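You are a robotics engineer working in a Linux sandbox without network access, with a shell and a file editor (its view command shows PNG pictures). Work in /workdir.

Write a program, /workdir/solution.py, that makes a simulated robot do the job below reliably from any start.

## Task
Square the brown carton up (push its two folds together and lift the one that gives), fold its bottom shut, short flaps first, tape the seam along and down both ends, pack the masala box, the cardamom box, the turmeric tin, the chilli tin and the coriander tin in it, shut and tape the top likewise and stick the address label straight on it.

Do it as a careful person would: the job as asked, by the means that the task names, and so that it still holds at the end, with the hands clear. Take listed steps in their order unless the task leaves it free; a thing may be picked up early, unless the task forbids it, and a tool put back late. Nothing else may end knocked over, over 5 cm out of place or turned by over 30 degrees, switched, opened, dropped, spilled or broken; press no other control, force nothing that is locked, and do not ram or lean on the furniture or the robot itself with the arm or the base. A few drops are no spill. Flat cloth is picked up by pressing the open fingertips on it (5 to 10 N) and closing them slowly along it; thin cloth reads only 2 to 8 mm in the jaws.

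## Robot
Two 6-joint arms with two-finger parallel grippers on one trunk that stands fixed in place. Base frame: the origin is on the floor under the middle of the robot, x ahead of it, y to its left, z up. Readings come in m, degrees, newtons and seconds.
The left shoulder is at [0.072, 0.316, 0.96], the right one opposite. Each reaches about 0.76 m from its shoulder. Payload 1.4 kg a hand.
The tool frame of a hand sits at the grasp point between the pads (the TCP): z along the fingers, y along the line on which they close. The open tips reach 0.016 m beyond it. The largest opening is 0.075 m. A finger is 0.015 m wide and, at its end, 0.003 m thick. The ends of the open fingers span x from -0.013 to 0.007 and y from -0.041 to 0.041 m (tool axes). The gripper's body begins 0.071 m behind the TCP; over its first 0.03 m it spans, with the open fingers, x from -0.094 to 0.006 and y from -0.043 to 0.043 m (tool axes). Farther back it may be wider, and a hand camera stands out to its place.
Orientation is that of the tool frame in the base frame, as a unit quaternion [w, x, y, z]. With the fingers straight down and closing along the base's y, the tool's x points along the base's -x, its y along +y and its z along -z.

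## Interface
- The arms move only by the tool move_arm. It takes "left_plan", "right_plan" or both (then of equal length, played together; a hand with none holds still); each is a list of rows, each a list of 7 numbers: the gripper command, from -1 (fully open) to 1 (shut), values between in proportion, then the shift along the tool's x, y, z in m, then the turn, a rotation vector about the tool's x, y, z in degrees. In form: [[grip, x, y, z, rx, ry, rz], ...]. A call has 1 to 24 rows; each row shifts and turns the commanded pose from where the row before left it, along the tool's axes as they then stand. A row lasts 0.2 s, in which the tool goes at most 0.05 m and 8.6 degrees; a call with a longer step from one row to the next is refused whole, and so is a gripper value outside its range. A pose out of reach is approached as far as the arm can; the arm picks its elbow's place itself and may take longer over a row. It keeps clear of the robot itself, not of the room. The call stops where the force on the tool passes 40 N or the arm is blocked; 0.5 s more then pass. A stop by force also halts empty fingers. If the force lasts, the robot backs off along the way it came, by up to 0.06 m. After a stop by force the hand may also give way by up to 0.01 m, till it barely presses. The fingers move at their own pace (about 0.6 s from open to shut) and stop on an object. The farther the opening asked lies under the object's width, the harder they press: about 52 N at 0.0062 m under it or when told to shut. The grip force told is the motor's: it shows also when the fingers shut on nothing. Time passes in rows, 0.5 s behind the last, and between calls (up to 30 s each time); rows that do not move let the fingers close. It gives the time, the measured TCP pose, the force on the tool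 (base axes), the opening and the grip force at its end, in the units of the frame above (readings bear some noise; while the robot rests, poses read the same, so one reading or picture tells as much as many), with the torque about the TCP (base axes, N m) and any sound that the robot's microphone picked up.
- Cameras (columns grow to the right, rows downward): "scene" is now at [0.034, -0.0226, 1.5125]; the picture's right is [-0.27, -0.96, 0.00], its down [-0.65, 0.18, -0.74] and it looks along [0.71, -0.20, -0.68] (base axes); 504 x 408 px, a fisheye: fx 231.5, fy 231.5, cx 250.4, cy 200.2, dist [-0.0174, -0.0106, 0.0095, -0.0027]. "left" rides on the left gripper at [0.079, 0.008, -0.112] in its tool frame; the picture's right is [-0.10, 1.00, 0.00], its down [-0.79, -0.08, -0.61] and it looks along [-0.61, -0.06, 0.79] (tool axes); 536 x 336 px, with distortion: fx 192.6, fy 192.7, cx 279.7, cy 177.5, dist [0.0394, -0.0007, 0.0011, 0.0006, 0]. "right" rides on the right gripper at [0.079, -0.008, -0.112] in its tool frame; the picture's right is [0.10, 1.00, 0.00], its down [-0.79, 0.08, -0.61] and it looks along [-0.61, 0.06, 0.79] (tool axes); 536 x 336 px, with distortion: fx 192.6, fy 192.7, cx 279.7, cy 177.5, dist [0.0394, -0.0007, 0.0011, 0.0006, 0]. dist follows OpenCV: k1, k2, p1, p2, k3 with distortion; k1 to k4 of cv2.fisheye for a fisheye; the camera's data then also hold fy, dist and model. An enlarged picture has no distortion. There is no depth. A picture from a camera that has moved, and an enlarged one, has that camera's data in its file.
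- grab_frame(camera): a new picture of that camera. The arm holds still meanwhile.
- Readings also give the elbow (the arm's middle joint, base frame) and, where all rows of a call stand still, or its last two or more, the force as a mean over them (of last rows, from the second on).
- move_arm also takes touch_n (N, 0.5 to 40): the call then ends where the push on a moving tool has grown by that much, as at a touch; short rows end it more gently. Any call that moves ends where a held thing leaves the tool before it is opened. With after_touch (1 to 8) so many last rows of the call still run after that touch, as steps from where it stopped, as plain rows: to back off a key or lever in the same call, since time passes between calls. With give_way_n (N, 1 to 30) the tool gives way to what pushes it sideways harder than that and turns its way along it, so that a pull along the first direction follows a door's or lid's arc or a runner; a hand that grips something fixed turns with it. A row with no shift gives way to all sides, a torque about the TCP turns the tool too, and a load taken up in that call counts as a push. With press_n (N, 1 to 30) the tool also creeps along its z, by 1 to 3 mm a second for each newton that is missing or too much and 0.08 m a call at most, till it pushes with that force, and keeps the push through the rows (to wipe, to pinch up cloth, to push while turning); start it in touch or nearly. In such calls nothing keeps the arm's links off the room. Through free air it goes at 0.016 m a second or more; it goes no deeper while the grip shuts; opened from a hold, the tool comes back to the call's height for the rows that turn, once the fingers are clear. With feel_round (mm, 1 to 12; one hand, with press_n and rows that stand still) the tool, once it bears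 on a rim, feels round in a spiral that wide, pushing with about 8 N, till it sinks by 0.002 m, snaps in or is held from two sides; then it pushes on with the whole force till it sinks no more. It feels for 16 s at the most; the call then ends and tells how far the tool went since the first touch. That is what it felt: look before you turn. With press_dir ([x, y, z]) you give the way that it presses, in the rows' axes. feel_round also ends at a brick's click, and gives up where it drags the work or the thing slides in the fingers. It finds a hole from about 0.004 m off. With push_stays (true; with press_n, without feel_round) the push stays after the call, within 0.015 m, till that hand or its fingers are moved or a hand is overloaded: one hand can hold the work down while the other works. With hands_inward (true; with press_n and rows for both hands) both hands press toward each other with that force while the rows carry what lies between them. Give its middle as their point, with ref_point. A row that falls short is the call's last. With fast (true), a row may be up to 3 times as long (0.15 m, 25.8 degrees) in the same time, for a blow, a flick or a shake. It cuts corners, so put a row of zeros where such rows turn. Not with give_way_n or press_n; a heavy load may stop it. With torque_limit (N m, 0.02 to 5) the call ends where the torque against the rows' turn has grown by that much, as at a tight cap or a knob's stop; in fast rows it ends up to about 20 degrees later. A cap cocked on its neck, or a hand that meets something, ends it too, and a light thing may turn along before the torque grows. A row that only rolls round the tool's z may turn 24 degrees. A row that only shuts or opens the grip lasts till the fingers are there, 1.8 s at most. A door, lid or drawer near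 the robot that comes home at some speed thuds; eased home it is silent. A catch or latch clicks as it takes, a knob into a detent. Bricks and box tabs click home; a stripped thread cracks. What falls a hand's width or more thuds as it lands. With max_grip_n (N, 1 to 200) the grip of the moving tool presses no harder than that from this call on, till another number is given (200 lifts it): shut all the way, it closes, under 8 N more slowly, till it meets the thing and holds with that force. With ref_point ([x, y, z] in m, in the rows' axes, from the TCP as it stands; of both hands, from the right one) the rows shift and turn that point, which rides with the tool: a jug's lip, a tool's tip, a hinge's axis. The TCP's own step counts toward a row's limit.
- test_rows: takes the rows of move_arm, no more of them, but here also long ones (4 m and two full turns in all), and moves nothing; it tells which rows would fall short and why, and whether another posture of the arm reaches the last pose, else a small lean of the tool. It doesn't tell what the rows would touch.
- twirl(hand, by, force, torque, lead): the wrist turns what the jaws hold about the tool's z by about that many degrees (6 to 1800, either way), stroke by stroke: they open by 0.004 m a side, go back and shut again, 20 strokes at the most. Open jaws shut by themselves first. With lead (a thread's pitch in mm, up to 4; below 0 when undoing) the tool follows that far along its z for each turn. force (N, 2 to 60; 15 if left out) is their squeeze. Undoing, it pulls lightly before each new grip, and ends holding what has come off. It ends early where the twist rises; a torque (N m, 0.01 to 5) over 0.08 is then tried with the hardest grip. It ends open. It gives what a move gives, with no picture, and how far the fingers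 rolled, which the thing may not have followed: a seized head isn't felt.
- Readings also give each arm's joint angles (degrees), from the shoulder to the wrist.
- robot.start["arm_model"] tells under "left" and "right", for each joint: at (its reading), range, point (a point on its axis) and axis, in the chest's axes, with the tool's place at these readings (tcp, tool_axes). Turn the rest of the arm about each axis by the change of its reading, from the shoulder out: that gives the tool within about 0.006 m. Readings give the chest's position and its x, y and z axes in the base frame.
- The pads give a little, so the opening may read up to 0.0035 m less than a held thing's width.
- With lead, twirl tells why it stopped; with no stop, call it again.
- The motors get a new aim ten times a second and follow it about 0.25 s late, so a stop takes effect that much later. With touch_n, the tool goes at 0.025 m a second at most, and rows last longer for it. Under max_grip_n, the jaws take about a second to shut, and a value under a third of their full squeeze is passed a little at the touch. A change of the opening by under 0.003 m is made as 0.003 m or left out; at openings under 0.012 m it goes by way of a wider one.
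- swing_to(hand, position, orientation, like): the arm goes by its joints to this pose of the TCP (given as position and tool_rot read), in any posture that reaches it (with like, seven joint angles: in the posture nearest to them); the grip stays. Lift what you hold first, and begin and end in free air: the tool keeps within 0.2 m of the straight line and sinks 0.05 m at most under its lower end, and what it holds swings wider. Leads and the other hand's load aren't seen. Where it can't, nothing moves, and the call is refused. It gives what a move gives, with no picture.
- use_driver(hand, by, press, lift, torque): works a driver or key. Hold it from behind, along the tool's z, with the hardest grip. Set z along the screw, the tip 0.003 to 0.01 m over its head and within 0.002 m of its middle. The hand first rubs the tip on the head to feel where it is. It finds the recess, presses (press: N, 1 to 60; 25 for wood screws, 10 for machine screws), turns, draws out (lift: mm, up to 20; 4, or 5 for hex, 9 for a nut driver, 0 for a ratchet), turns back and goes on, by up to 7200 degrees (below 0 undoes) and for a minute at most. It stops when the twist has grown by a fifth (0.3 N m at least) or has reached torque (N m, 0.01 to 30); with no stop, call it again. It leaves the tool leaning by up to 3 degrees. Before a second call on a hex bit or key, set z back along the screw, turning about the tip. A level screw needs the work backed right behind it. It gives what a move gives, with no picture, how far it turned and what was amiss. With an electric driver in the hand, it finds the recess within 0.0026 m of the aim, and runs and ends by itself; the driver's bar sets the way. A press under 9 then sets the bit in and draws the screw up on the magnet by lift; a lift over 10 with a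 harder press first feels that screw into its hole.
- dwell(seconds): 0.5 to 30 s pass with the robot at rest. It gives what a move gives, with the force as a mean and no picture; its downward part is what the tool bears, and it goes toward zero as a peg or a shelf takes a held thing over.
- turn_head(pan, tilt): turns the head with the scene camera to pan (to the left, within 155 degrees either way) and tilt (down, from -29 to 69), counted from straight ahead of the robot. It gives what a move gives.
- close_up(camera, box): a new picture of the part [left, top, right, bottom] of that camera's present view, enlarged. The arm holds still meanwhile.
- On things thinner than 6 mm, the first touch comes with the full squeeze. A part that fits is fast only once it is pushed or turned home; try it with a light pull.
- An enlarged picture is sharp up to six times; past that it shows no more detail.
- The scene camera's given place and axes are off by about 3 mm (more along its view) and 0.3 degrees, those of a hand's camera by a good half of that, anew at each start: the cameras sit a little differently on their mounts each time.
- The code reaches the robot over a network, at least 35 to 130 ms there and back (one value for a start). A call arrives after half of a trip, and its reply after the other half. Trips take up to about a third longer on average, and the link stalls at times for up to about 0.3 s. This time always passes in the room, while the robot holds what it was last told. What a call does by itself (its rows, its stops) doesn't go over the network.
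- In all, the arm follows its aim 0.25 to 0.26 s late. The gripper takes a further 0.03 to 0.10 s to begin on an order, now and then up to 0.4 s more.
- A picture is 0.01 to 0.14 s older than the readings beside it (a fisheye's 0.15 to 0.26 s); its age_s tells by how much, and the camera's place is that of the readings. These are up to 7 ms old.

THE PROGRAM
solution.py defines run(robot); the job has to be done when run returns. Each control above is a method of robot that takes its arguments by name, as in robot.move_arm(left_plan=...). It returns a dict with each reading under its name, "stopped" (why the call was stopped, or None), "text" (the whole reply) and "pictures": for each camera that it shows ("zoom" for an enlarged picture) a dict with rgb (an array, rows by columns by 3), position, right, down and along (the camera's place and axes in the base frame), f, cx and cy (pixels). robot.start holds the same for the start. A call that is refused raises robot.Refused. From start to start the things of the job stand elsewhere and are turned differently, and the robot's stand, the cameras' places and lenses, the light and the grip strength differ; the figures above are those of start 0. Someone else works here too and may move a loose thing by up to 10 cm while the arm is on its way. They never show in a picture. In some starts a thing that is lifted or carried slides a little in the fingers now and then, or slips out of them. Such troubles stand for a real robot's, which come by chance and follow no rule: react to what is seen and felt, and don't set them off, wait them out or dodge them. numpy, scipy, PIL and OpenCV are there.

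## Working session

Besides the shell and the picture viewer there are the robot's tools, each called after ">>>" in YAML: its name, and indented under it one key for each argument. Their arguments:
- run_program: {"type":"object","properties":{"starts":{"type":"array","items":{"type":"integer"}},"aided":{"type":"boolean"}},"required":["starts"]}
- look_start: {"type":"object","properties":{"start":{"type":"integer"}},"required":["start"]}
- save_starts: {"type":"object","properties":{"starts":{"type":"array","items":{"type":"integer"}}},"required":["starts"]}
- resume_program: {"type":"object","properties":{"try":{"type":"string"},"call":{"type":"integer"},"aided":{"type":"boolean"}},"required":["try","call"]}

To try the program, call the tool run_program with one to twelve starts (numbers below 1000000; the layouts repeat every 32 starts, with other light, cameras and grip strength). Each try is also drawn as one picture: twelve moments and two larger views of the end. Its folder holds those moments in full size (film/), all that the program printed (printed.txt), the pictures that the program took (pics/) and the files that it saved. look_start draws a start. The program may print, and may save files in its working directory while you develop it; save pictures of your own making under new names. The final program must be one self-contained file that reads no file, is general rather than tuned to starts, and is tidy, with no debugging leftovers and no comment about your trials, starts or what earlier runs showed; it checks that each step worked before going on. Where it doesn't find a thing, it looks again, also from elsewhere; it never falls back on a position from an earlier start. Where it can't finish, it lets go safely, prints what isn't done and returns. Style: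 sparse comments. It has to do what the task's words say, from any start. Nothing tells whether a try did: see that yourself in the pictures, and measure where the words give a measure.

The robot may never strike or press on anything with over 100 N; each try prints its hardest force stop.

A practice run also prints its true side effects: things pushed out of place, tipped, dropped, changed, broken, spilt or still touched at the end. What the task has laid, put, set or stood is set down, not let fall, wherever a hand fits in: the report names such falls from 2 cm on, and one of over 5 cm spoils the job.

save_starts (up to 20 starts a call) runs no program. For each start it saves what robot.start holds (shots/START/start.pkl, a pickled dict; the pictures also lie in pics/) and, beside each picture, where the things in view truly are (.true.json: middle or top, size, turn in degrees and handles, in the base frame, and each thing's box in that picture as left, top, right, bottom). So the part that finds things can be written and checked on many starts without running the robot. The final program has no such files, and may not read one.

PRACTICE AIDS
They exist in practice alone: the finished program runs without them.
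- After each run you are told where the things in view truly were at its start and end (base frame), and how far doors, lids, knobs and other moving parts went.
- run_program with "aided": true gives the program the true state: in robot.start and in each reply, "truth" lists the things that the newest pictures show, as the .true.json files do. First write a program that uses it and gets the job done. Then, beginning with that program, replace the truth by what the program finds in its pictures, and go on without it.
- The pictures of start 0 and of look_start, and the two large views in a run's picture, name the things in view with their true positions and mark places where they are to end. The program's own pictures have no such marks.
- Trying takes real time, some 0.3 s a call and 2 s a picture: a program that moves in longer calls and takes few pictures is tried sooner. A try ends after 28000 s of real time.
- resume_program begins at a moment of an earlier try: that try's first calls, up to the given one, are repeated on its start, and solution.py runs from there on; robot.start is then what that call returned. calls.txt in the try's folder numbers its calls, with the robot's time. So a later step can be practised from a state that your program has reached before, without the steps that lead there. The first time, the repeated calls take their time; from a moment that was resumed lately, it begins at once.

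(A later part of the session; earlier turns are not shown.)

```bash
cd /workdir/dev; sed -n 1,520p job.py
```

```text
class Failed(Exception):
    pass


BENCH = (0.435, 0.015, 151.5)


class Box:
    """The standing carton: t runs along the seam to the robot's left, n across it away from the robot."""

    def __init__(self, x, y, yaw, rim):
        self.c, self.yaw = vec(x, y, rim), yaw
        self.t = yawed(yaw) @ X
        self.n = np.cross(self.t, Z)

    def at(self, s=0.0, w=0.0, h=0.0):
        return self.c + s * self.t + w * self.n + h * Z

    def local(self, p):
        return (p - self.c) @ np.column_stack([self.t, self.n, Z])

    def block(self, above, around=0.0):
        high = self.c[2] + above - TABLE
        return [(self.at(h=above - high / 2), yawed(self.yaw), vec(LENGTH + around, WIDTH + around, high))]


def slab(pose, size, shift=(0, 0, 0)):
    """The block of a thing that stands on the table."""
    return vec(*pose[:2], TABLE + size[2] / 2) + yawed(pose[2]) @ shift, yawed(pose[2]), np.array(size)


def goods_blocks(name, pose):
    size = GOODS[name][0]
    return [slab(pose, size)] if size is PACKET else [slab((*pose[:2], a), size * (0.92, 0.4, 1)) for a in (0, 45, 90, 135)]


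GUN_BLOCKS = np.array([[(0.037, 0.0085, 0.029), (0.112, 0.112, 0.058)], [(0.115, -0.038, 0.029), (0.08, 0.05, 0.058)],
                       [(-0.084, -0.0178, 0.029), (0.14, 0.026, 0.026)]])


def fingertip(arm, tip, R, push=None):
    """Waypoint that puts the shut fingers' tip there, pushing with that force."""
    p = tip - 0.016 * R[:, 2]
    return (*((p, R) if push is None else arm.loaded(p, R, (push, tip))), 1)


class Bench(Body):
    """Knows where things are on the table."""

    def __init__(self, robot):
        super().__init__(robot)
        self.goods = {}
        self.gun = self.label = self.flat = self.box = None

    def rest(self, *arms):
        for a in arms or (self.L, self.R):
            p = vec(0.0, 0.54 if a is self.L else -0.44, 0.96)
            if np.linalg.norm(a.p - p) > 0.04:
                self.travel({a: (p, down(105 * a.side))})

    def get_clear(self, a):
        a.resync()
        ways = (Z,) if len(a.load) else (Z - a.R[:, 2], Z)
        places = np.array([a.p] + [a.p + d * way for d in (0.04, 0.08, 0.12) for way in ways])
        leant = np.array([a.leant(p, a.R) for p in places])
        k = np.argmax(np.minimum(self.room(a, a.chain.ik(places, leant)[0], a.gap), 0.02))
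        if k:
            self.go(a, places[k], leant[k], step=0.02, strict=False)

    def set_down_here(self, a):
        a.resync()
        with suppress(Upset):
            self.go(a, lifted(a.p, TABLE + 0.02), step=0.005, touch_n=12)
        a.let_go()
        self.go(a, grip=opening(a.gap + 0.025))
        self.get_clear(a)

    def back_off(self):
        """Takes the hands clear; what they carry goes back where it came from."""
        arms = sorted((self.L, self.R), key=lambda a: len(a.load))
        for a in arms:
            a.resync()
        self.move({a: [(None, None, a.grip if len(a.load) else min(a.grip, opening(a.gap + 0.025)))] for a in arms}, strict=False)
        for a in arms:
            for _ in range(3):
                with suppress(Upset):
                    self.get_clear(a)
                    if a.put_back:
                        a.put_back()
                    if not len(a.load):
                        self.rest(a)
                    break
            if a.put_back:
                self.set_down_here(a)

    def persist(self, step, *args, review=lambda: False):
        """Repeats a step that is upset, unless the review then finds it done."""
        for left in (3, 2, 1, 0):
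            try:
                return step(*args)
            except Upset as trouble:
                print('UPSET', step.__name__, args[:1], trouble)  #D
                self.back_off()
                if review():
                    return None
                if not left:
                    raise Failed(str(trouble))

    def attempt(self, step, *args):
        """Runs a step whose outcome is then looked at."""
        try:
            step(*args)
            self.rest()
        except Upset as trouble:
            print('UPSET', getattr(step, 'func', step).__name__, trouble)  #D
            self.back_off()

    def until(self, done, failure, step, *args, tries=5):
        for _ in range(tries):
            self.attempt(step, *args)
            if done():
                return
            print('AGAIN', failure)  #D
        raise Failed(failure)

    def without_arms(self, pic, spare=0.008):
        for a in (self.L, self.R):
            centres, radii = a.balls(a.q, a.gap, loaded=False)
            pic.cover(centres[0], radii + spare)
        return pic

    def look(self, at, half=80):
        """An enlarged picture from the head."""
        u = np.clip(self.whole.project(at), half, np.array(self.whole.rgb.shape[1::-1]) - half)
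        reply = self.robot.close_up(camera='scene', box=[float(v) for v in (*(u - half), *(u + half))])
        pic = self.without_arms(Picture(reply['pictures']['zoom'], self.whole.blue, self.mount))
        shot(self, pic, reply)  #D
        return pic

    def glance(self, arm, blue=None):
        reply = self.robot.grab_frame(camera=arm.name)
        pic = Picture(reply['pictures'][arm.name], blue)
        shot(self, pic, reply)  #D
        return pic

    def on_table(self, p):
        x, low, high = self.card
        return self.edge - 0.02 < p[0] < (x - 0.01 if low - 0.02 < p[1] < high + 0.02 else 0.85) and self.ends[0] < p[1] < self.ends[1]

    def note_card(self, x, low, high):
        self.card = x, low, high
        self.blocks['card'] = [(vec(x - 0.006, (low + high) / 2, TABLE) + rot(Y, 26) @ (0.06, 0, 0.15), rot(Y, 26), vec(0.12, high - low, 0.3))]

    def survey(self):
        self.blocks['unseen'] = [slab((0.6, 0, 0), (0.8, 1.5, 0.09)), slab((0.8, 0, 0), (0.3, 0.6, 0.3)), slab((0.3, -0.72, 0), (1.5, 0.2, 1))]
        self.take(self.robot.turn_head(pan=0, tilt=58))
        self.persist(self.rest)
        frame = self.robot.grab_frame(camera='scene')['pictures']['scene']
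        self.mount = find_mount(self.without_arms(Picture(frame)))
        self.whole = Picture(frame, mount=self.mount)
        shot(self, self.whole)  #D
        self.edge, *self.ends, (x, low, high) = find_table(self.whole)
        del self.blocks['unseen']
        self.note_card(x, low, high)
        upright = self.whole.mask([CORNERS * (0.08, high - low, 0.3) + (x + 0.05, (low + high) / 2, TABLE + 0.15)])
        self.drawings = cv2.dilate(upright & (self.whole.card() > 0.1), np.ones((3, 3), np.uint8))
        self.blocks['wall'] = [slab((0.3, self.ends[0] - 0.12, 0), (1.5, 0.2, 1))]
        print('table', round(self.edge, 3), np.round(self.ends, 3), np.round(self.card, 3), (1000 * self.mount).round(1))  #D
        self.see_goods(*GOODS)
        self.see_gun()
        self.see_feeder()
        self.see_flat()
        self.gun_home = self.gun

    def search(self, what, places, find):
        """Looks at one place after the other till find makes something of the picture."""
        for at, half in places:
            self.picture = self.look(vec(*at, TABLE + 0.03), half)
            if (found := find(self.picture)) is not None:
                return found
            for a in (self.L, self.R):
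                if not len(a.load) and self.room(a, a.q, a.gap)[0] > 0.01:
                    self.persist(self.rest, a)
        raise Failed(f'{what} is not to be seen')

    def note(self, name, pose):
        self.goods[name], self.blocks[name] = pose, goods_blocks(name, pose)

    def see_goods(self, *names):
        missing = list(names)

        def find(pic):
            for name in list(missing):
                if (pose := find_goods(pic, name, lambda p: self.on_table(p) and p[1] > -0.12)) is not None:
                    err(self, name, pose)  #D
                    self.note(name, pose)
                    missing.remove(name)
            return None if missing else True

        self.search('one of the goods', (((0.42, 0.33), 100), ((0.35, 0.5), 65), ((0.6, 0.3), 65), ((0.45, 0.05), 80)), find)

    def note_gun(self, pose):
        p, G = gun_frame(pose)
        self.gun, self.blocks['gun'] = pose, [(p + G @ middle, G, size) for middle, size in GUN_BLOCKS]

    def see_gun(self):
        def find(pic):
            pose = find_fallen_gun(pic)
            return find_gun(pic, self.on_table) if pose is None or gun_frame(pose)[1][2, 2] > 0.95 and pose[5] < 0.05 else pose

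        self.note_gun(self.search('the tape gun', (((0.45, -0.27), 85), ((0.45, -0.1), 125)), find))
        p, G = gun_frame(self.gun)
        self.note_card(self.card[0] - 1.1 * min(outside(p + GUN_HULL @ G.T, *self.blocks['card'][0]).min(), 0), *self.card[1:])
        gunseen(self)  #D

    def see_feeder(self):
        self.label = self.search('the label', (((0.42, -0.42), 80), ((0.45, -0.35), 115)),
                                 lambda pic: find_label(pic, lambda p: self.on_table(p) and p[1] < -0.1))
        self.blocks['feeder'] = [slab(self.label, (0.12, 0.118, 0.075), (0.026, 0, 0)), slab(self.label, (0.114, 0.076, 0.075))]
        err(self, 'address label', self.label)  #D

    def see_flat(self):
        self.flat = self.search('the flat carton', (((0.42, 0.04), 85), ((0.45, 0.04), 115)), lambda pic: find_flat(pic, self.on_table))
        self.tube = vec(*self.flat, 2)
        self.blocks['carton'] = [slab(self.flat, (0.253, 0.37, 0.012))]
        err(self, 'flat', self.flat)  #D


GRASP_Z = TABLE + 0.028


class Handler(Bench):
    """Picks up and sets down the packets and tins with the left hand."""

    def best_pose(self, p, R, cost, gap, ignore, clear=0.012):
        """Index of the cheapest of these left-hand poses that is in reach, also from above, and has room."""
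        L = self.L
        (q, margin), (above, margin_above) = L.chain.ik(p, R), L.chain.ik(p + 0.055 * Z, R)
        ok = np.flatnonzero(np.minimum(margin, margin_above) > 4)
        cost = cost + np.abs(q[:, 5]) * 0.6
        ok = ok[np.argsort(cost[ok])][:400]
        if len(ok):
            room, by_carton = (np.min([self.room(L, k[ok], gap, ignore=('table', soft, *ignore)) for k in (q, above)], axis=0) for soft in ('carton', ''))
            if room.max() > 0:
                return ok[np.argmin(cost[ok] + 300 * (np.maximum(clear - room, 0) - np.minimum(by_carton, 0)) + 50 * (room < 0))]

    def grasp(self, name, pitches, rolls=(0,)):
        """Orientation in which to take it, and its turn against the hand; None if there is none."""
        pose = self.goods[name]
        p = vec(*pose[:2], GRASP_Z)
        if GOODS[name][0] is TIN:
            yaws = [(heading(p - self.L.chain.base) + a, 0) for a in range(-90, 91, 15)]
        else:
            yaws = [(pose[2] + k + a, abs(a) / 7) for k in (0, 180) for a in (0, -11, 11, -22, 22)]
        ways = [(yawed(y) @ rot(Y, -a) @ rot(X, r) @ down(), c + abs(a - pitches[0]) / 10 + abs(r) / 4, a)
                for y, c in yaws for a in pitches for r in rolls]
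        R, cost, pitch = (np.array(v) for v in zip(*ways))
        k = self.best_pose(np.tile(p, (len(R), 1)), R, cost, 0.075, (name,))
        return None if k is None else (R[k], pitch[k])

    def pick(self, name, way):
        L, pose = self.L, self.goods[name]
        aim, (R, pitch) = vec(*pose[:2], GRASP_Z), way
        self.travel({L: (aim + 0.055 * Z, R, -1)})
        self.settle(L, within=0.004)
        off, turned = find_goods_near(self.glance(L), name, pose) or (Z, 0)
        across = unit(R[:, 1] * (1, 1, 0))
        print('hover', name, pitch, round(1000 * off @ across), round(1000 * np.linalg.norm(off)), round(turned))  #D
        if abs(off @ across) > 0.02 or np.linalg.norm(off) > 0.03 or abs(turned) > 15 + pitch / 3:
            raise Upset(f'the {name} has been moved')
        aim = aim + across * (off @ across)
        self.go(L, aim, step=0.014, touch_n=24)
        self.go(L, grip=1, max_grip_n=25)
        st(self, 'grip', L)  #D
        if not 0.03 < L.gap < 0.068:
            raise Upset(f'the {name} was missed')
        del self.blocks[name]
        L.load, L.put_back = np.array([[x, 0, 0.004, 0.026] for x in (-0.02, 0.02)]), lambda: self.lay(name, pose, aim, R)
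        self.go(L, aim + 0.045 * Z, step=0.025)

    def put(self, p, gap=0.075):
        L = self.L
        self.go(L, p + 0.008 * Z, step=0.014)
        self.go(L, p - np.clip(L.p[2] - L.cp[2], -0.004, 0.008) * Z, step=0.008)
        st(self, 'put', L)  #D
        L.let_go()
        self.go(L, grip=opening(gap))

    def lay(self, name, pose, p, R):
        self.travel({self.L: (p + 0.045 * Z, R)})
        self.settle(self.L, within=0.004)
        self.put(p - 0.001 * Z)
        self.note(name, pose)
        self.go(self.L, p + 0.06 * Z)

    def set_aside(self, name, zones):
        """Moves it to a free place near the left arm that lies in none of the zones."""
        L = self.L
        old = self.goods[name]
        way = self.grasp(name, range(0, 60, 8), (0, -12, 12))
        if way is None:
            raise Failed(f'the {name} is out of reach')
        spots = np.array([(x, y, GRASP_Z) for x in np.arange(self.edge + 0.045, 0.6, 0.015) for y in np.arange(0.3, self.ends[1] - 0.05, 0.015)])
        size = 0.03 if GOODS[name][0] is TIN else 0.045
        spots = spots[np.min([outside(spots, *k) for k in zones], axis=0) > size + 0.012]
        spare = np.min([np.full(len(spots), 1.0)] + [outside(spots, *k) for n in self.goods if n != name for k in self.blocks[n]], axis=0) - size
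        reach = np.linalg.norm((spots - L.chain.base)[:, :2], axis=1)
        cost = 100 * np.maximum(0.04 - spare, 0) + 40 * np.maximum(reach - (0.44 if size < 0.04 else 0.5), 0) + 1e3 * (spare < 0.008)
        cost += 3 * np.linalg.norm(spots[:, :2] - old[:2], axis=1) + 40 * np.maximum(0.27 - reach, 0)
        ahead = heading(np.cross(way[0][:, 1], Z))
        ways = [(spots[k], yawed(y - ahead) @ way[0], cost[k], y) for k in np.argsort(cost)[:40]
                for y in heading(spots[k] - L.chain.base) + vec(0, -20, 20, -40, 40)]
        p, R, cost, yaw = (np.array(v) for v in zip(*ways))
        if (k := self.best_pose(p, R, cost, 0.075, (name,))) is None:
            raise Failed(f'there is no free place for the {name}')
        self.pick(name, way)
        self.lay(name, vec(*p[k, :2], yaw[k] * (size > 0.04)), p[k], R[k])

    def clear(self, zones):
        for _ in range(12):
            inside = [n for n, pose in self.goods.items() if min(outside(goods_shape(n, pose)[0], *k).min() for k in zones) < -0.004]
            if not inside:
                return
            try:
                self.set_aside(min(inside, key=lambda n: (self.grasp(n, range(0, 60, 8), (0, -12, 12)) is None, -self.goods[n][1])), zones)
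            except Upset as trouble:
                print('UPSET', trouble)  #D
                self.back_off()
                self.see_goods(*self.goods)
        raise Failed('the goods could not be moved out of the way')


BENCH_ZONES = [slab((0.41, 0.035, 0), (0.42, 0.47, 0.2)), slab((0.7, 0, 0), (0.3, 0.38, 0.2))]


class Squarer(Handler):
    """Makes a standing tube of the flat carton."""

    def flat_goal(self):
        """Where the right hand has room at the fold."""
        x = max(0.385, self.edge + 0.08)
        for y in np.arange(0, 0.16, 0.01):
            q, _ = self.R.chain.ik(vec(x + 0.01, y - 0.21, TABLE + 0.018), rot(X, -4) @ down())
            if self.room(self.R, q, 0, ignore=('table', 'carton', *GOODS))[0] > 0.016:
                break
        return vec(x, y, 0)

    def flat_zones(self):
        goal = self.flat_goal()
        way = [self.flat + (goal - self.flat) * (min(2 * s, 1), min(2 * s, 1), s) for s in np.linspace(0, 1, 9)]
        return [*BENCH_ZONES, slab(goal, (0.15, 0.16, 0.2), (0.04, 0.25, 0)), slab(goal, (0.29, 0.49, 0.2), (0, 0.025, 0)),
                *(slab(pose, (0.28, 0.4, 0.2)) for pose in way)]

    def slide_flat(self):
        """Draws the flat carton in front of the robot, under a fingertip of each hand."""
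        arms = (self.L, self.R)
        for _ in range(5):
            self.see_flat()
            off = self.flat_goal() - self.flat
            if -0.025 < off[0] < 0.015 and -0.025 < off[1] < 0.008 and abs(off[2]) < 6:
                return
            self.clear(self.flat_zones())
            by = np.clip(off[2], -42, 42)

            def tip(a, s):
                return lifted(self.flat + off * min(1.6 * s, 1), TABLE + 0.008) + yawed(by * (s - 0.5)) @ vec(-0.03, 0.095 * a.side, 0)

            def press(a, s, h=0.0, force=0.0, draw=0.0):
                push = draw * unit(tip(a, s) - tip(a, s - 0.5) + 1e-6) - force * Z
                return fingertip(a, tip(a, s) + h * Z, a.leant(tip(a, s) + 0.07 * Z, down()), push)

            self.travel({a: press(a, 0, 0.04) for a in arms})
            self.settle(*arms, within=0.004)
            deep = self.feel({a: press(a, 0) for a in arms}, -Z)
            self.move({a: [press(a, s, -deep[a], 7, 3.5) for s in np.linspace(0, 1, 6)[1:]] for a in arms}, step=0.016, rest=1)
            st(self, 'drawn')  #D
            self.move({a: [press(a, 1, -deep[a], 3), press(a, 1, 0.05)] for a in arms}, step=0.016)
            self.rest()
        raise Failed('the flat carton could not be drawn into reach')

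    def see_tube(self, near):
        self.tube = self.search('the carton', ((near[:2] + (0.02, 0.05), 85), (near[:2], 115)),
                                lambda pic: find_tube(pic.ignore(self.whole, self.drawings), near))
        s, c = sincos(self.tube[3])
        self.blocks['carton'] = [slab(self.tube, (0.253, LENGTH + WIDTH * abs(c), WIDTH * s + 0.005), (0, 0.075 - 0.075 * c, 0))]
        err(self, 'tube', self.tube)  #D

    def backstop(self, pose, force, off=0.0, h=0.0):
        """The left fingertip on the table at the fold that stays down."""
        F = yawed(pose[2])
        tip = vec(*pose[:2], self.floor + h) + F @ vec(0, 0.187 + off, 0)
        return fingertip(self.L, tip, F @ rot(X, -48) @ rot(Y, -5) @ down(), F @ vec(0, -force, -7 * (force > 0)))

    def lift_fold(self, tilt, squeeze):
        """Pushes the folds together and raises the right one."""
        L, R, pose = self.L, self.R, self.flat
        F = yawed(pose[2])
        fold, self.floor = vec(*pose[:2], TABLE) - 0.187 * F[:, 1], TABLE

        def push(force, inward, up, lean, onto=0.0):
            tip = fold + F @ vec(0, inward, up)
            return fingertip(R, tip, R.leant(tip + 0.016 * Z, F @ rot(X, lean) @ rot(Y, -5) @ down()), F @ vec(0, force, -onto))

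        def arc(angle, force):
            s, c = sincos(angle)
            return push(force, WIDTH * (1 - c), WIDTH * s - 0.004, 10)

        self.travel({L: self.backstop(pose, 0, 0.018, 0.03), R: push(0, -0.016, 0.04, 6)})
        self.settle(L, R)
        deep = self.feel({L: self.backstop(pose, 0, 0.018), R: push(0, -0.016, 0, tilt)}, -Z)
        self.floor, fold = TABLE - deep[L], fold - deep[R] * Z
        self.move({L: [self.backstop(pose, 7)], R: [push(7, 0, 0, tilt, 3)]}, step=0.006, rest=1)
        print('deep', deep.values()), st(self, 'touch')  #D
        fold = fold + F[:, 1] * ((R.tip - fold) @ F[:, 1])
        pose = pose + F[:, 1] * ((L.tip - lifted(pose, 0)) @ F[:, 1] - 0.187)
        self.move({L: [self.backstop(pose, f) for f in (14, squeeze, squeeze, squeeze)],
                   R: [push(14, 0, 0.015, tilt), push(squeeze, 0, 0.02, tilt), push(squeeze, 0, 0.022, tilt + 6), push(squeeze, 0, 0.025, tilt + 12)]},
                  step=0.005, turn=2, rest=1, strict=False)
        st(self, 'squeezed'), tr(self, 'now', 'brown carton')  #D
        angles = (22, 38, 55, 72, 88, 72, 55, 40)
        self.move({L: [self.backstop(pose, 6)] * len(angles), R: [arc(a, 8 if k < 2 else 4) for k, a in enumerate(angles)]}, step=0.014)
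        tr(self, 'now', 'brown carton')  #D
        self.move({L: [self.backstop(pose, 0, 0.015, 0.004), self.backstop(pose, 0, 0.05, 0.07)], R: [push(0, -0.01, 0.075, 10), push(0, -0.02, 0.16, 10)]}, step=0.02)

    def overbend(self, most):
        """Shears the tube past square, so that it springs back to square."""
        L, R, pose = self.L, self.R, self.tube.copy()
        F = yawed(pose[2])

        def hook(angle, h=0.0, back=0.0, push=(0, 0, 0)):
            s, c = sincos(angle)
            corner = vec(*pose[:2], TABLE) + F @ vec(0, -0.037 - WIDTH * c - back, WIDTH * s + np.interp(angle, (50, 80), (0, 0.0065)) + h)
            Rh = R.leant(corner + vec(0, 0.02, 0.02), F @ rot(X, np.interp(angle, (70, 110), (30, 20))) @ rot(Y, -10) @ down(), 3)
            ahead, up = Rh[:, 1] @ F[:, 1], Rh[2, 1]
            upper = corner + 0.042 * (ahead + up * min(c / s, up / ahead)) * F[:, 1]
            return (*R.loaded(upper - Rh @ vec(0, 0.021, 0.016), Rh, (F @ push, corner)), opening(0.042))

        start = np.clip(pose[3], 18, 90)
        self.travel({L: self.backstop(pose, 0, 0.025, 0.03), R: hook(start, 0.035, 0.03)})
        self.settle(L, R)
        self.move({L: [self.backstop(pose, 0, 0.02, 0.002), self.backstop(pose, 0, 0, 0.002)], R: [hook(start, 0, 0.03), hook(start, 0, 0.006)]}, step=0.01)
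        angles = np.linspace(start, 100, 5)[1:]
        self.move({L: [self.backstop(pose, 3)] * 4, R: [hook(a, push=(0, 3, -np.interp(a, (50, 90), (0, 10)))) for a in angles]}, step=0.014, rest=1)
        st(self, 'hooked'), tr(self, 'now', 'brown carton')  #D
        pose[:3] += F[:, 1] * np.clip((L.tip - lifted(pose, 0)) @ F[:, 1] - 0.187, 0, 0.02)
        self.move({L: [self.backstop(pose, 0, 0.04, 0.03), self.backstop(pose, 0, 0.13, 0.12)]})
        self.rest(L)
        self.move({R: [hook(a, push=(0, 1, -10)) for a in np.linspace(100, most, 5)[1:]]}, step=0.012, rest=8)
        st(self, 'over', R), tr(self, 'now', 'brown carton')  #D
        self.move({R: [hook(120), hook(100, 0.004), hook(80, 0.01), hook(75, 0.05, 0.03)]}, step=0.016)

    def square(self):
        lifts, bends = [(-4, 23), (-8, 26), (0, 26), (-4, 29), (-4, 26)], [136, 141, 145, 145]
        while lifts and bends:
            if self.tube[3] < 15 or self.tube[3] < 45 and np.linalg.norm((self.tube[:3] - self.flat_goal()) * (1, 1, 0.003)) > 0.06:
                self.persist(self.slide_flat)
                self.clear(self.flat_zones())
                self.attempt(self.lift_fold, *lifts.pop(0))
            else:
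                self.clear([slab(self.tube, (0.15, 0.16, 0.2), (0.04, 0.24, 0)), slab(self.tube, (0.29, 0.49, 0.2), (0, 0.025, 0)), *BENCH_ZONES])
                self.attempt(self.overbend, bends.pop(0))
            self.see_tube(self.tube)
            if self.tube[3] > 78:
                return
        raise Failed('the carton does not stay square')


ROLLER = vec(0.1425, -0.0505, 0.029)
CARRY_GRIP = (vec(-0.085, -0.0178, 0.026), down())
TAPE_GRIP = (vec(-0.047, -0.0178, 0.027), rot(Y, -15) @ tool(-Z, X))
LIGHT_SQUEEZE = 10
GRIPS = [(vec(x, -0.0178, 0.026), yawed(a) @ rot(Y, b) @ rot(X, c) @ down())
         for b in (0, -18, 18, -36, 36) for c in (0, -18, 18) for x in (-0.085, -0.11) for a in (0, 180)]
GUN_BALLS = np.array([(x, -0.0178, 0.029, 0.017) for x in np.linspace(-0.14, -0.03, 6)]
                     + [(0.037 + 0.04 * np.cos(a), 0.0085 + 0.04 * np.sin(a), z, 0.015) for a in np.linspace(0, 6, 12) for z in (0.014, 0.044)]
                     + [(x, y, z, 0.012) for x, y in ((0.1425, -0.0505), (0.12, -0.04), (0.1, -0.03)) for z in (0.011, 0.047)])


def gun_hold(pose, grip, h=0.0):
    p, G = gun_frame(pose)
    p = p + G @ grip[0]
    return lifted(p, max(p[2], TABLE + 0.024) + h), G @ grip[1]


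def end_grip(turn, swing, skew=0):
    return vec(-0.128, -0.0178, 0.029), rot(Y, swing) @ rot(X, skew) @ yawed(turn) @ down()


def reared(pose, pitch, roll=0.0):
    """The gun with its handle raised and its nose where it was."""
    return vec(*(pose[:2] + 0.15 * (1 - sincos(pitch)[1]) * yawed(pose[2])[:2, 0]), pose[2], pitch, roll, 0)


def odd_grips():
    """All grips on the handle, and then on the roll and the roller, that keep the hand off the rest of the gun."""
    handle = [(vec(x, -0.0178, 0.029), rot(X, c) @ yawed(a) @ rot(Y, b) @ down())
              for b in (0, -20, 20, -40, 40, -55, 55) for x in (-0.07, -0.05, -0.095, -0.12) for c in (0, 90, 180, 270) for a in (0, 180)]
    roll = [(middle + out * (d := yawed(a) @ X), tool(-d, k * np.cross(d, Z)))
            for middle, out in ((ROLL.mean(0), 0.035), (ROLLER, -0.004)) for a in range(0, 360, 8) for k in (1, -1)]
    hand = hand_spheres(0.075)
    return [(at, Q) for at, Q in handle + roll
            if min((outside(at + hand[:, :3] @ Q.T, middle, np.eye(3), size) - hand[:, 3]).min() for middle, size in GUN_BLOCKS) > 0.004]


class Gunner(Squarer):
    """Handles the tape gun with the right hand."""

    def gun_room(self, poses):
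        """At 1 the gun lies well on the table and clear of everything."""
        balls = np.array([placed([GUN_BALLS[:, :3]], k)[0] for k in poses])
        spare = [np.min([(outside(balls, *k) - GUN_BALLS[:, 3]).min(1) for k in blocks], axis=0) for blocks in
                 (self.blocks['feeder'] + self.blocks['card'], Box(*BENCH, TABLE + HEIGHT).block(0) + self.blocks['carton'])]
        return np.min([spare[0] / 0.016, spare[1] / 0.035, (balls[:, 6:, 0].min(1) - self.edge) / 0.012], axis=0)

    def parking(self):
        """A place for the gun, clear of the carton, at which the hand can take it either way round."""
        poses = np.array([(x, y, a) for x in np.arange(0.3, 0.5, 0.015) for y in np.arange(-0.3, -0.12, 0.015) for a in range(-75, -24, 5)])
        holds = [[np.array(v) for v in zip(*(gun_hold(k, grip, h) for k in poses))] for grip in (CARRY_GRIP, TAPE_GRIP) for h in (0, 0.065)]
```

```bash
cd /workdir/dev; sed -n 720,1010p job.py
```

```text
        poses = np.array([(x, y, yaw) for x in np.arange(0.3, 0.5, 0.02) for y in np.arange(-0.4, -0.12, 0.02)])
        return poses[np.argmax(np.minimum(self.gun_room(poses), 1) - np.linalg.norm(poses[:, :2] - self.park[:2], axis=1))]

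    def gun_at(self, goal):
        self.persist(self.rest, self.R)
        self.see_gun()
        return len(self.gun) == 3 and np.linalg.norm(self.gun[:2] - goal[:2]) < 0.018 and abs(wrap(self.gun[2] - goal[2])) < 8

    def bring_gun(self, goal):
        if not self.gun_at(goal):
            self.until(lambda: self.gun_at(goal), 'the tape gun is not in its place', self.move_gun, goal, tries=8)

    def park_gun(self):
        self.park = self.parking()
        self.bring_gun(self.park)


UPSIDE_RIM, RIM = TABLE + HEIGHT + FLAP, TABLE + HEIGHT + 0.002
WIDE_LOOKS = (((0.45, 0.04), 90), ((0.45, 0.04), 125))


def flap_hold(yaw, pitch):
    """The right hand on a flap that leads off toward yaw, pitched down."""
    F = yawed(yaw) @ rot(Y, pitch)
    z = F @ yawed(35) @ X
    return tool(z, np.cross(z, F[:, 2]))


class Folder(Gunner):
    """Stands the carton up, folds its flaps and turns it over."""

    def see_box(self, rim, flaps, near=None, span=45):
        near = vec(*self.box.c[:2], self.box.yaw) if near is None else np.array(near)
        for _ in range(2):
            pose = self.search('the carton', ((near[:2] + (0.04, 0), 75), (near[:2], 115)),
                               lambda pic: find_box(pic.ignore(self.whole, self.drawings), near, rim, flaps, span))
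            if np.linalg.norm(pose[:2] - near[:2]) < 0.07:
                break
            near[:2] = pose[:2]
        self.note_box(pose, rim)

    def on_box(self, step, *args):
        self.persist(step, *args, review=lambda: self.see_box(self.box.c[2], self.flaps))

    def box_at(self, pose, within, degrees):
        return np.linalg.norm(self.box.c[:2] - pose[:2]) < within and abs(wrap(self.box.yaw - pose[2], 180)) < degrees

    def note_box(self, pose, rim):
        self.box, self.shear, self.flaps = Box(*pose[:3], rim), pose[3], pose[4:]
        self.blocks['carton'] = self.box.block(FLAP * sincos(min(abs(self.flaps)))[1], 0.01 - 2 * FLAP * min(sincos(min(self.flaps))[0], 0))
        err(self, 'box', pose)  #D

    def stands(self):
        """Tells whether the tube stands; if not, it notes where it lies."""
        def find(pic):
            score = carton_score(pic.ignore(self.whole, self.drawings)) * pic.free
            standing, lying = find_box(pic, vec(*BENCH), UPSIDE_RIM, (0, 0, 0, 0), 90), find_tube(pic, self.tube)
            worth = [-np.inf if standing is None else pic.total(score, box_shape(standing, UPSIDE_RIM)),
                     -np.inf if lying is None else pic.total(score, tube_shape(lying))]
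            print('stands', np.round(worth), standing if worth[0] > worth[1] else lying)  #D
            return None if max(worth) < 0 else (worth[0] > worth[1], standing, lying)

        stands, standing, lying = self.search('the carton', WIDE_LOOKS, find)
        if stands:
            self.note_box(standing, UPSIDE_RIM)
        else:
            self.see_tube(lying)
        return stands

    def take_flap(self, edge, yaw, pitch):
        R, hold, lying = self.R, flap_hold(yaw, pitch), pitch < 60
        g = edge + 0.014 * (yawed(yaw) @ X if lying else -Z)
        self.travel({R: (g - 0.055 * hold[:, 2], hold, opening(0.05))})
        self.settle(R, within=0.003)
        self.go(R, g + 0.008 * lying * Z, step=0.012)
        self.move({R: [(g + h * lying * pitch / 22 * Z, hold, grip) for h, grip in ((0.013, 0.4), (0.019, 0.9), (0.021, 1))]}, max_grip_n=200, rest=2)
        st(self, 'flap', R), tr(self, 'now', 'brown carton'), print('pitch', pitch)  #D
        if not 0.0008 < R.gap < 0.008:
            raise Upset('the flap was missed')
        return g

    def stand_up(self, edge, yaw, end):
        """Takes the lying carton by the edge of its upper flap and raises it till it hangs over end."""
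        def room(pitch):
            hold = flap_hold(yaw, pitch)
            return self.room(self.R, self.R.chain.ik(edge + 0.008 * Z - 0.03 * hold[:, 2], hold)[0], 0.05, ignore=('carton',))[0]

        low = next((a for a in range(22, 40, 3) if room(a) > 0.014), 40)
        g = self.take_flap(edge, yaw, low)
        top = max(g[2] + 0.07, end[2] + 0.04)
        steps = ((0.1, g[2] + 0.013 + low / 1000, low + 2), (0.35, (g[2] + 2 * top) / 3, max(low + 2, 32)), (0.6, top, 48), (0.85, top, 68), (1, end[2] + 0.012, 88))
        self.move({self.R: [(lifted(g + (end - g) * s, z), flap_hold(yaw + (-25 - yaw) * s, pitch)) for s, z, pitch in steps]}, step=0.016, turn=5)
        st(self, 'hung', self.R), tr(self, 'now', 'brown carton')  #D

    def set_down(self, edge, yaw):
        """Sets the hanging carton down with the held flap's edge there, facing yaw."""
        R, hold = self.R, flap_hold(yaw, 88)
        self.go(R, edge + 0.012 * Z, hold, step=0.016, turn=6)
        self.settle(R, within=0.004)
        self.go(R, edge - 0.016 * Z, step=0.008, touch_n=22, strict=False)
        st(self, 'set', R), tr(self, 'now', 'brown carton')  #D
        self.go(R, grip=opening(0.04))
        self.blocks['carton'] = Box(*BENCH, edge[2]).block(0, 0.01)
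        self.go(R, R.cp - 0.05 * hold[:, 2])
        self.rest()

    def raise_tube(self):
        s, c = sincos(self.tube[3])
        edge = vec(*self.tube[:2], TABLE + 0.002) + yawed(self.tube[2]) @ vec(-HEIGHT / 2 - FLAP, 0.085 - WIDTH * c, WIDTH * s)
        goal = Box(*BENCH, UPSIDE_RIM)
        self.stand_up(edge, self.tube[2], vec(0.44, 0.01, UPSIDE_RIM + FLAP))
        self.set_down(goal.at(-0.01, -WIDTH / 2, FLAP), heading(-goal.n))

    def stand_tube(self):
        self.see_tube(self.tube)
        for _ in range(4):
            if self.tube[3] < 65:
                self.square()
            self.attempt(self.raise_tube)
            if self.stands():
                return
        raise Failed('the carton could not be stood up')

    def fetch_box(self):
        """Carries the standing carton back to its place by one of its flaps."""
        def flaps(box, shear):
            across = yawed(-shear) @ box.n
            return [(box.at(h=FLAP) + s * half, heading(s * out)) for s in (1, -1)
                    for half, out in ((across * WIDTH / 2, box.n), (box.t * LENGTH / 2, np.cross(Z, across)))]

        def lean(edge, yaw):
            Q = self.R.leant(edge, flap_hold(yaw, 88), 1)
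            return np.linalg.norm(turn_between(Q, flap_hold(yaw, 88))) + 90 * (self.R.margin(edge, Q) < 0)

        now, goal = flaps(self.box, self.shear), flaps(Box(*BENCH, self.box.c[2]), self.shear)
        ways = [(a, b) for i, a in enumerate(now) for b in goal[i % 2::2]]
        start, end = min(ways, key=lambda w: lean(*w[0]) + lean(*w[1]) + abs(wrap(w[0][1] - w[1][1])) / 30)
        print('fetch', mm(start[0]), round(start[1]), round(end[1]), round(lean(*start)), round(lean(*end)))  #D
        if lean(*start) + lean(*end) > 35:
            raise Failed('the carton is out of reach')
        grip = self.take_flap(*start, 88)
        self.move({self.R: [(grip + 0.026 * Z,), ((grip + end[0]) / 2 + 0.019 * Z, flap_hold(start[1] + wrap(end[1] - start[1]) / 2, 88))]}, step=0.016, turn=6)
        self.set_down(*end)

    def shear_back(self):
        """Holds both long flaps, carries the tube to its place and bends it a little past square."""
        L, R = self.L, self.R
        rim, past = self.box.c[2], np.clip(0.9 * self.shear + 9 * np.sign(self.shear), -35, 35) * (abs(self.shear) > 2.5)
        now, goal = vec(*self.box.c[:2], self.box.yaw, self.shear), vec(*BENCH, -past)

        def holds(pose, back=0.0, gap=0.0):
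            box = Box(*pose[:3], rim + FLAP - 0.016)
            half = (WIDTH / 2 + 0.001) * yawed(-pose[3]) @ box.n
            hands = {L: (box.c + half, tool(-Z - 0.6 * box.t - 0.1 * box.n, box.t)), R: (box.c - half, flap_hold(box.yaw - 270, 95))}
            return {a: (p - back * Q[:, 2], Q, opening(gap)) for a, (p, Q) in hands.items()}

        self.travel(holds(now, 0.055, 0.045))
        self.settle(L, R, within=0.003)
        self.play(holds(now, 0, 0.045), step=0.014)
        self.play(holds(now), max_grip_n=200)
        st(self, 'both'), tr(self, 'now', 'brown carton')  #D
        if not all(0.0008 < a.gap < 0.008 for a in (L, R)):
            raise Upset('a flap was missed')
        self.play(*(holds(now + (goal - now) * s) for s in (0.25, 0.5, 0.75, 1)), step=0.012, turn=4, rest=3)
        st(self, 'bent'), tr(self, 'now', 'brown carton')  #D
        self.play(holds((*BENCH, 0)), step=0.012, rest=1)
        self.play(holds((*BENCH, 0), 0, 0.035))
        self.blocks['carton'] = Box(*BENCH, rim).block(FLAP, 0.01)
        self.play(holds((*BENCH, 0), 0.055, 0.035))
        self.move({a: [(a.cp + 0.03 * Z,)] for a in (L, R)})

    def true_tube(self, flaps, slack=1):
        """A little shear may stay: the short flaps take it out as they go in."""
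        for k in range(6):
            if abs(self.shear) < 3.5 * slack + 3 * k and self.box_at(BENCH, 0.02 * slack, 6 * slack):
                return
            self.attempt(self.shear_back if self.box_at(BENCH, 0.07, 28) else self.fetch_box)
            self.see_box(self.box.c[2], flaps, BENCH, 90)
        if abs(self.shear) > 20 or not self.box_at(BENCH, 0.04 * slack, 12 * slack):
            raise Failed('the carton does not stay square and in its place')

    def crease(self, k):
        """Pinches a flap and tips it in. A mere push would shear the empty tube flat or slide it away."""
        box, side, arm = self.box, (-1) ** k, self.R if k < 2 else self.L
        wall = Box(*box.at(side * LENGTH / 2)[:2], box.yaw - self.shear, UPSIDE_RIM)

        def hold(angle, back=0.0, gap=0.0):
            s, c = sincos(angle)
            along = c * Z - s * side * (wall.t if k < 2 else box.n)
            if k < 2:
                p, Q = wall.at(0, 0.005) + 0.062 * along, tool(np.interp(angle, (0, 55), (0.95, 0.7)) * wall.n - along, -wall.n)
            else:
                p, Q = box.at(0.088, side * WIDTH / 2) + 0.058 * along, tool(-box.t - 0.33 * along, -along)
            return p - 0.004 * Z - back * Q[:, 2], Q, opening(gap)

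        self.travel({arm: hold(self.flaps[k], 0.06, 0.045)})
        self.settle(arm, within=0.003)
        self.go(arm, *hold(self.flaps[k], 0, 0.045), step=0.014)
        self.go(arm, grip=1, max_grip_n=200)
        if not 0.0008 < arm.gap < 0.008:
            raise Upset('a flap was missed')
        self.move({arm: [hold(a) for a in np.linspace(self.flaps[k], 57, 5)[1:]]}, turn=5, rest=1)
        st(self, 'crease', arm), tr(self, 'now', 'brown carton')  #D
        self.move({arm: [hold(42), hold(30)]}, turn=5)
        tr(self, 'now', 'brown carton')  #D
        self.go(arm, *hold(28, 0, 0.035))
        tr(self, 'now', 'brown carton')  #D
        self.go(arm, *hold(25, 0.06, 0.035))
        tr(self, 'now', 'brown carton')  #D

    def creased(self, k, flaps, tries):
        self.flaps[k] = 0
        for _ in range(tries):
            self.attempt(self.crease, k)
            self.see_box(UPSIDE_RIM, flaps)
            if self.flaps[k] > 12:
                return True

    def crease_flaps(self):
        self.true_tube((0, 0, 0, 0), 3)
        if not (self.creased(0, (20, 0, 0, 0), 3) and self.creased(1, (20, 20, 0, 0), 3)):
            raise Failed('the short flaps do not fold')
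        self.true_tube((20, 20, 0, 0))

    def flap_pose(self, arm, short, angle, face=1, force=0.0):
        """The shut fingertips on the flap of that arm's side, from outside (face 1) or from inside."""
        t, n = self.box.t, self.box.n
        inward = -arm.side * (t if short else n)
        aside = np.interp(angle, (0, 45), (0, 0.035)) * (arm.side > 0 and self.box.c[2] == RIM)
        hinge = self.box.c - (inward * LENGTH / 2 + 0.012 * n if short else inward * WIDTH / 2 + aside * t)
        if short and arm.side > 0:
            R = tool(-Z + np.interp(angle, (30, 120), (0.7, 0.45)) * inward, t)
        elif short:
            R = tool(-Z + np.interp(angle, (-30, 0, 120), (0.95, 0.75, 0.45)) * n, -n)
        else:
            R = tool(-Z + (0.8 * inward - 0.7 * t if arm.side > 0 else 0.6 * inward - 0.1 * t), t)
        s, c = sincos(angle)
        along, normal = s * inward + c * Z, face * (s * Z - c * inward)
        tip = hinge + 0.054 * along + 0.006 * normal
        if face * angle < 0:
            tip = hinge + FLAP * along - 0.02 * Z - 0.006 * face * inward
        return fingertip(arm, tip, arm.leant(tip - 0.016 * R[:, 2], R, 2), -force * normal)

    def bar_pose(self, h):
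        """The slanted back of the right fingers level over both short flaps."""
        R = rot(self.box.t, -5) @ tool(-Z - 0.79 * self.box.t, -self.box.t)
        return self.box.at(-0.058, -0.027, h) - R @ vec(-0.005, 0, 0.016), R, 1

    def reach_flaps(self, arms, short, angle, face=1):
        goal = {a: self.flap_pose(a, short, angle, face) for a in arms}
        over = {a: lifted(p, self.box.c[2] + 0.11) for a, (p, R, _) in goal.items()}
        self.travel({a: (over[a], a.leant(over[a], goal[a][1]), 1) for a in arms})
        self.settle(*arms, within=0.006)
        self.move({a: [goal[a]] for a in arms}, step=0.02)
        st(self, 'reached', *arms)  #D
        self.settle(*arms, within=0.005)

    def sweep(self, arms, short, start, end, face=1, force=0.0):
        angles = np.linspace(start, end, 2 + int(abs(end - start) / 15))[1:]
        self.move({a: [self.flap_pose(a, short, k, face, force) for k in angles] for a in arms}, step=0.016, rest=int(force > 0))

    def rise(self, *arms):
        self.move({a: [(p := lifted(a.cp, self.box.c[2] + 0.11), a.leant(p, a.cR))] for a in arms})

    def fold_short(self):
        arms, start = (self.L, self.R), np.clip(min(self.flaps[:2]) - 15, -65, 3)
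        self.reach_flaps(arms, True, start)
        self.sweep(arms, True, start, 125, force=2)
        tr(self, 'now', 'brown carton'), print('short', [self.box.local(a.tip).round(3) for a in arms])  #D
        self.sweep(arms, True, 125, 50)
        self.rise(*arms)
        tr(self, 'now', 'brown carton')  #D

    def press_home(self, *arms):
        """A finger that has missed its flap meets nothing at the rim."""
        self.sweep(arms, False, 75, 93, force=10)
        st(self, 'shut'), tr(self, 'now', 'brown carton')  #D
        if not all(a.p[2] - a.cp[2] > 0.007 for a in arms):
            self.sweep(arms, False, 93, 35)
            self.rise(*arms)
            raise Upset('a long flap has not gone home')

    def press_long(self):
        """Presses both long flaps home and lets them spring back."""
        arms = (self.L, self.R)
        self.press_home(*arms)
        self.sweep(arms, False, 93, 35)
        self.rise(*arms)
        self.blocks['carton'] = self.box.block(0.055, 0.01)
        self.rest()
        self.see_box(self.box.c[2], (90, 90, 50, 50))
```

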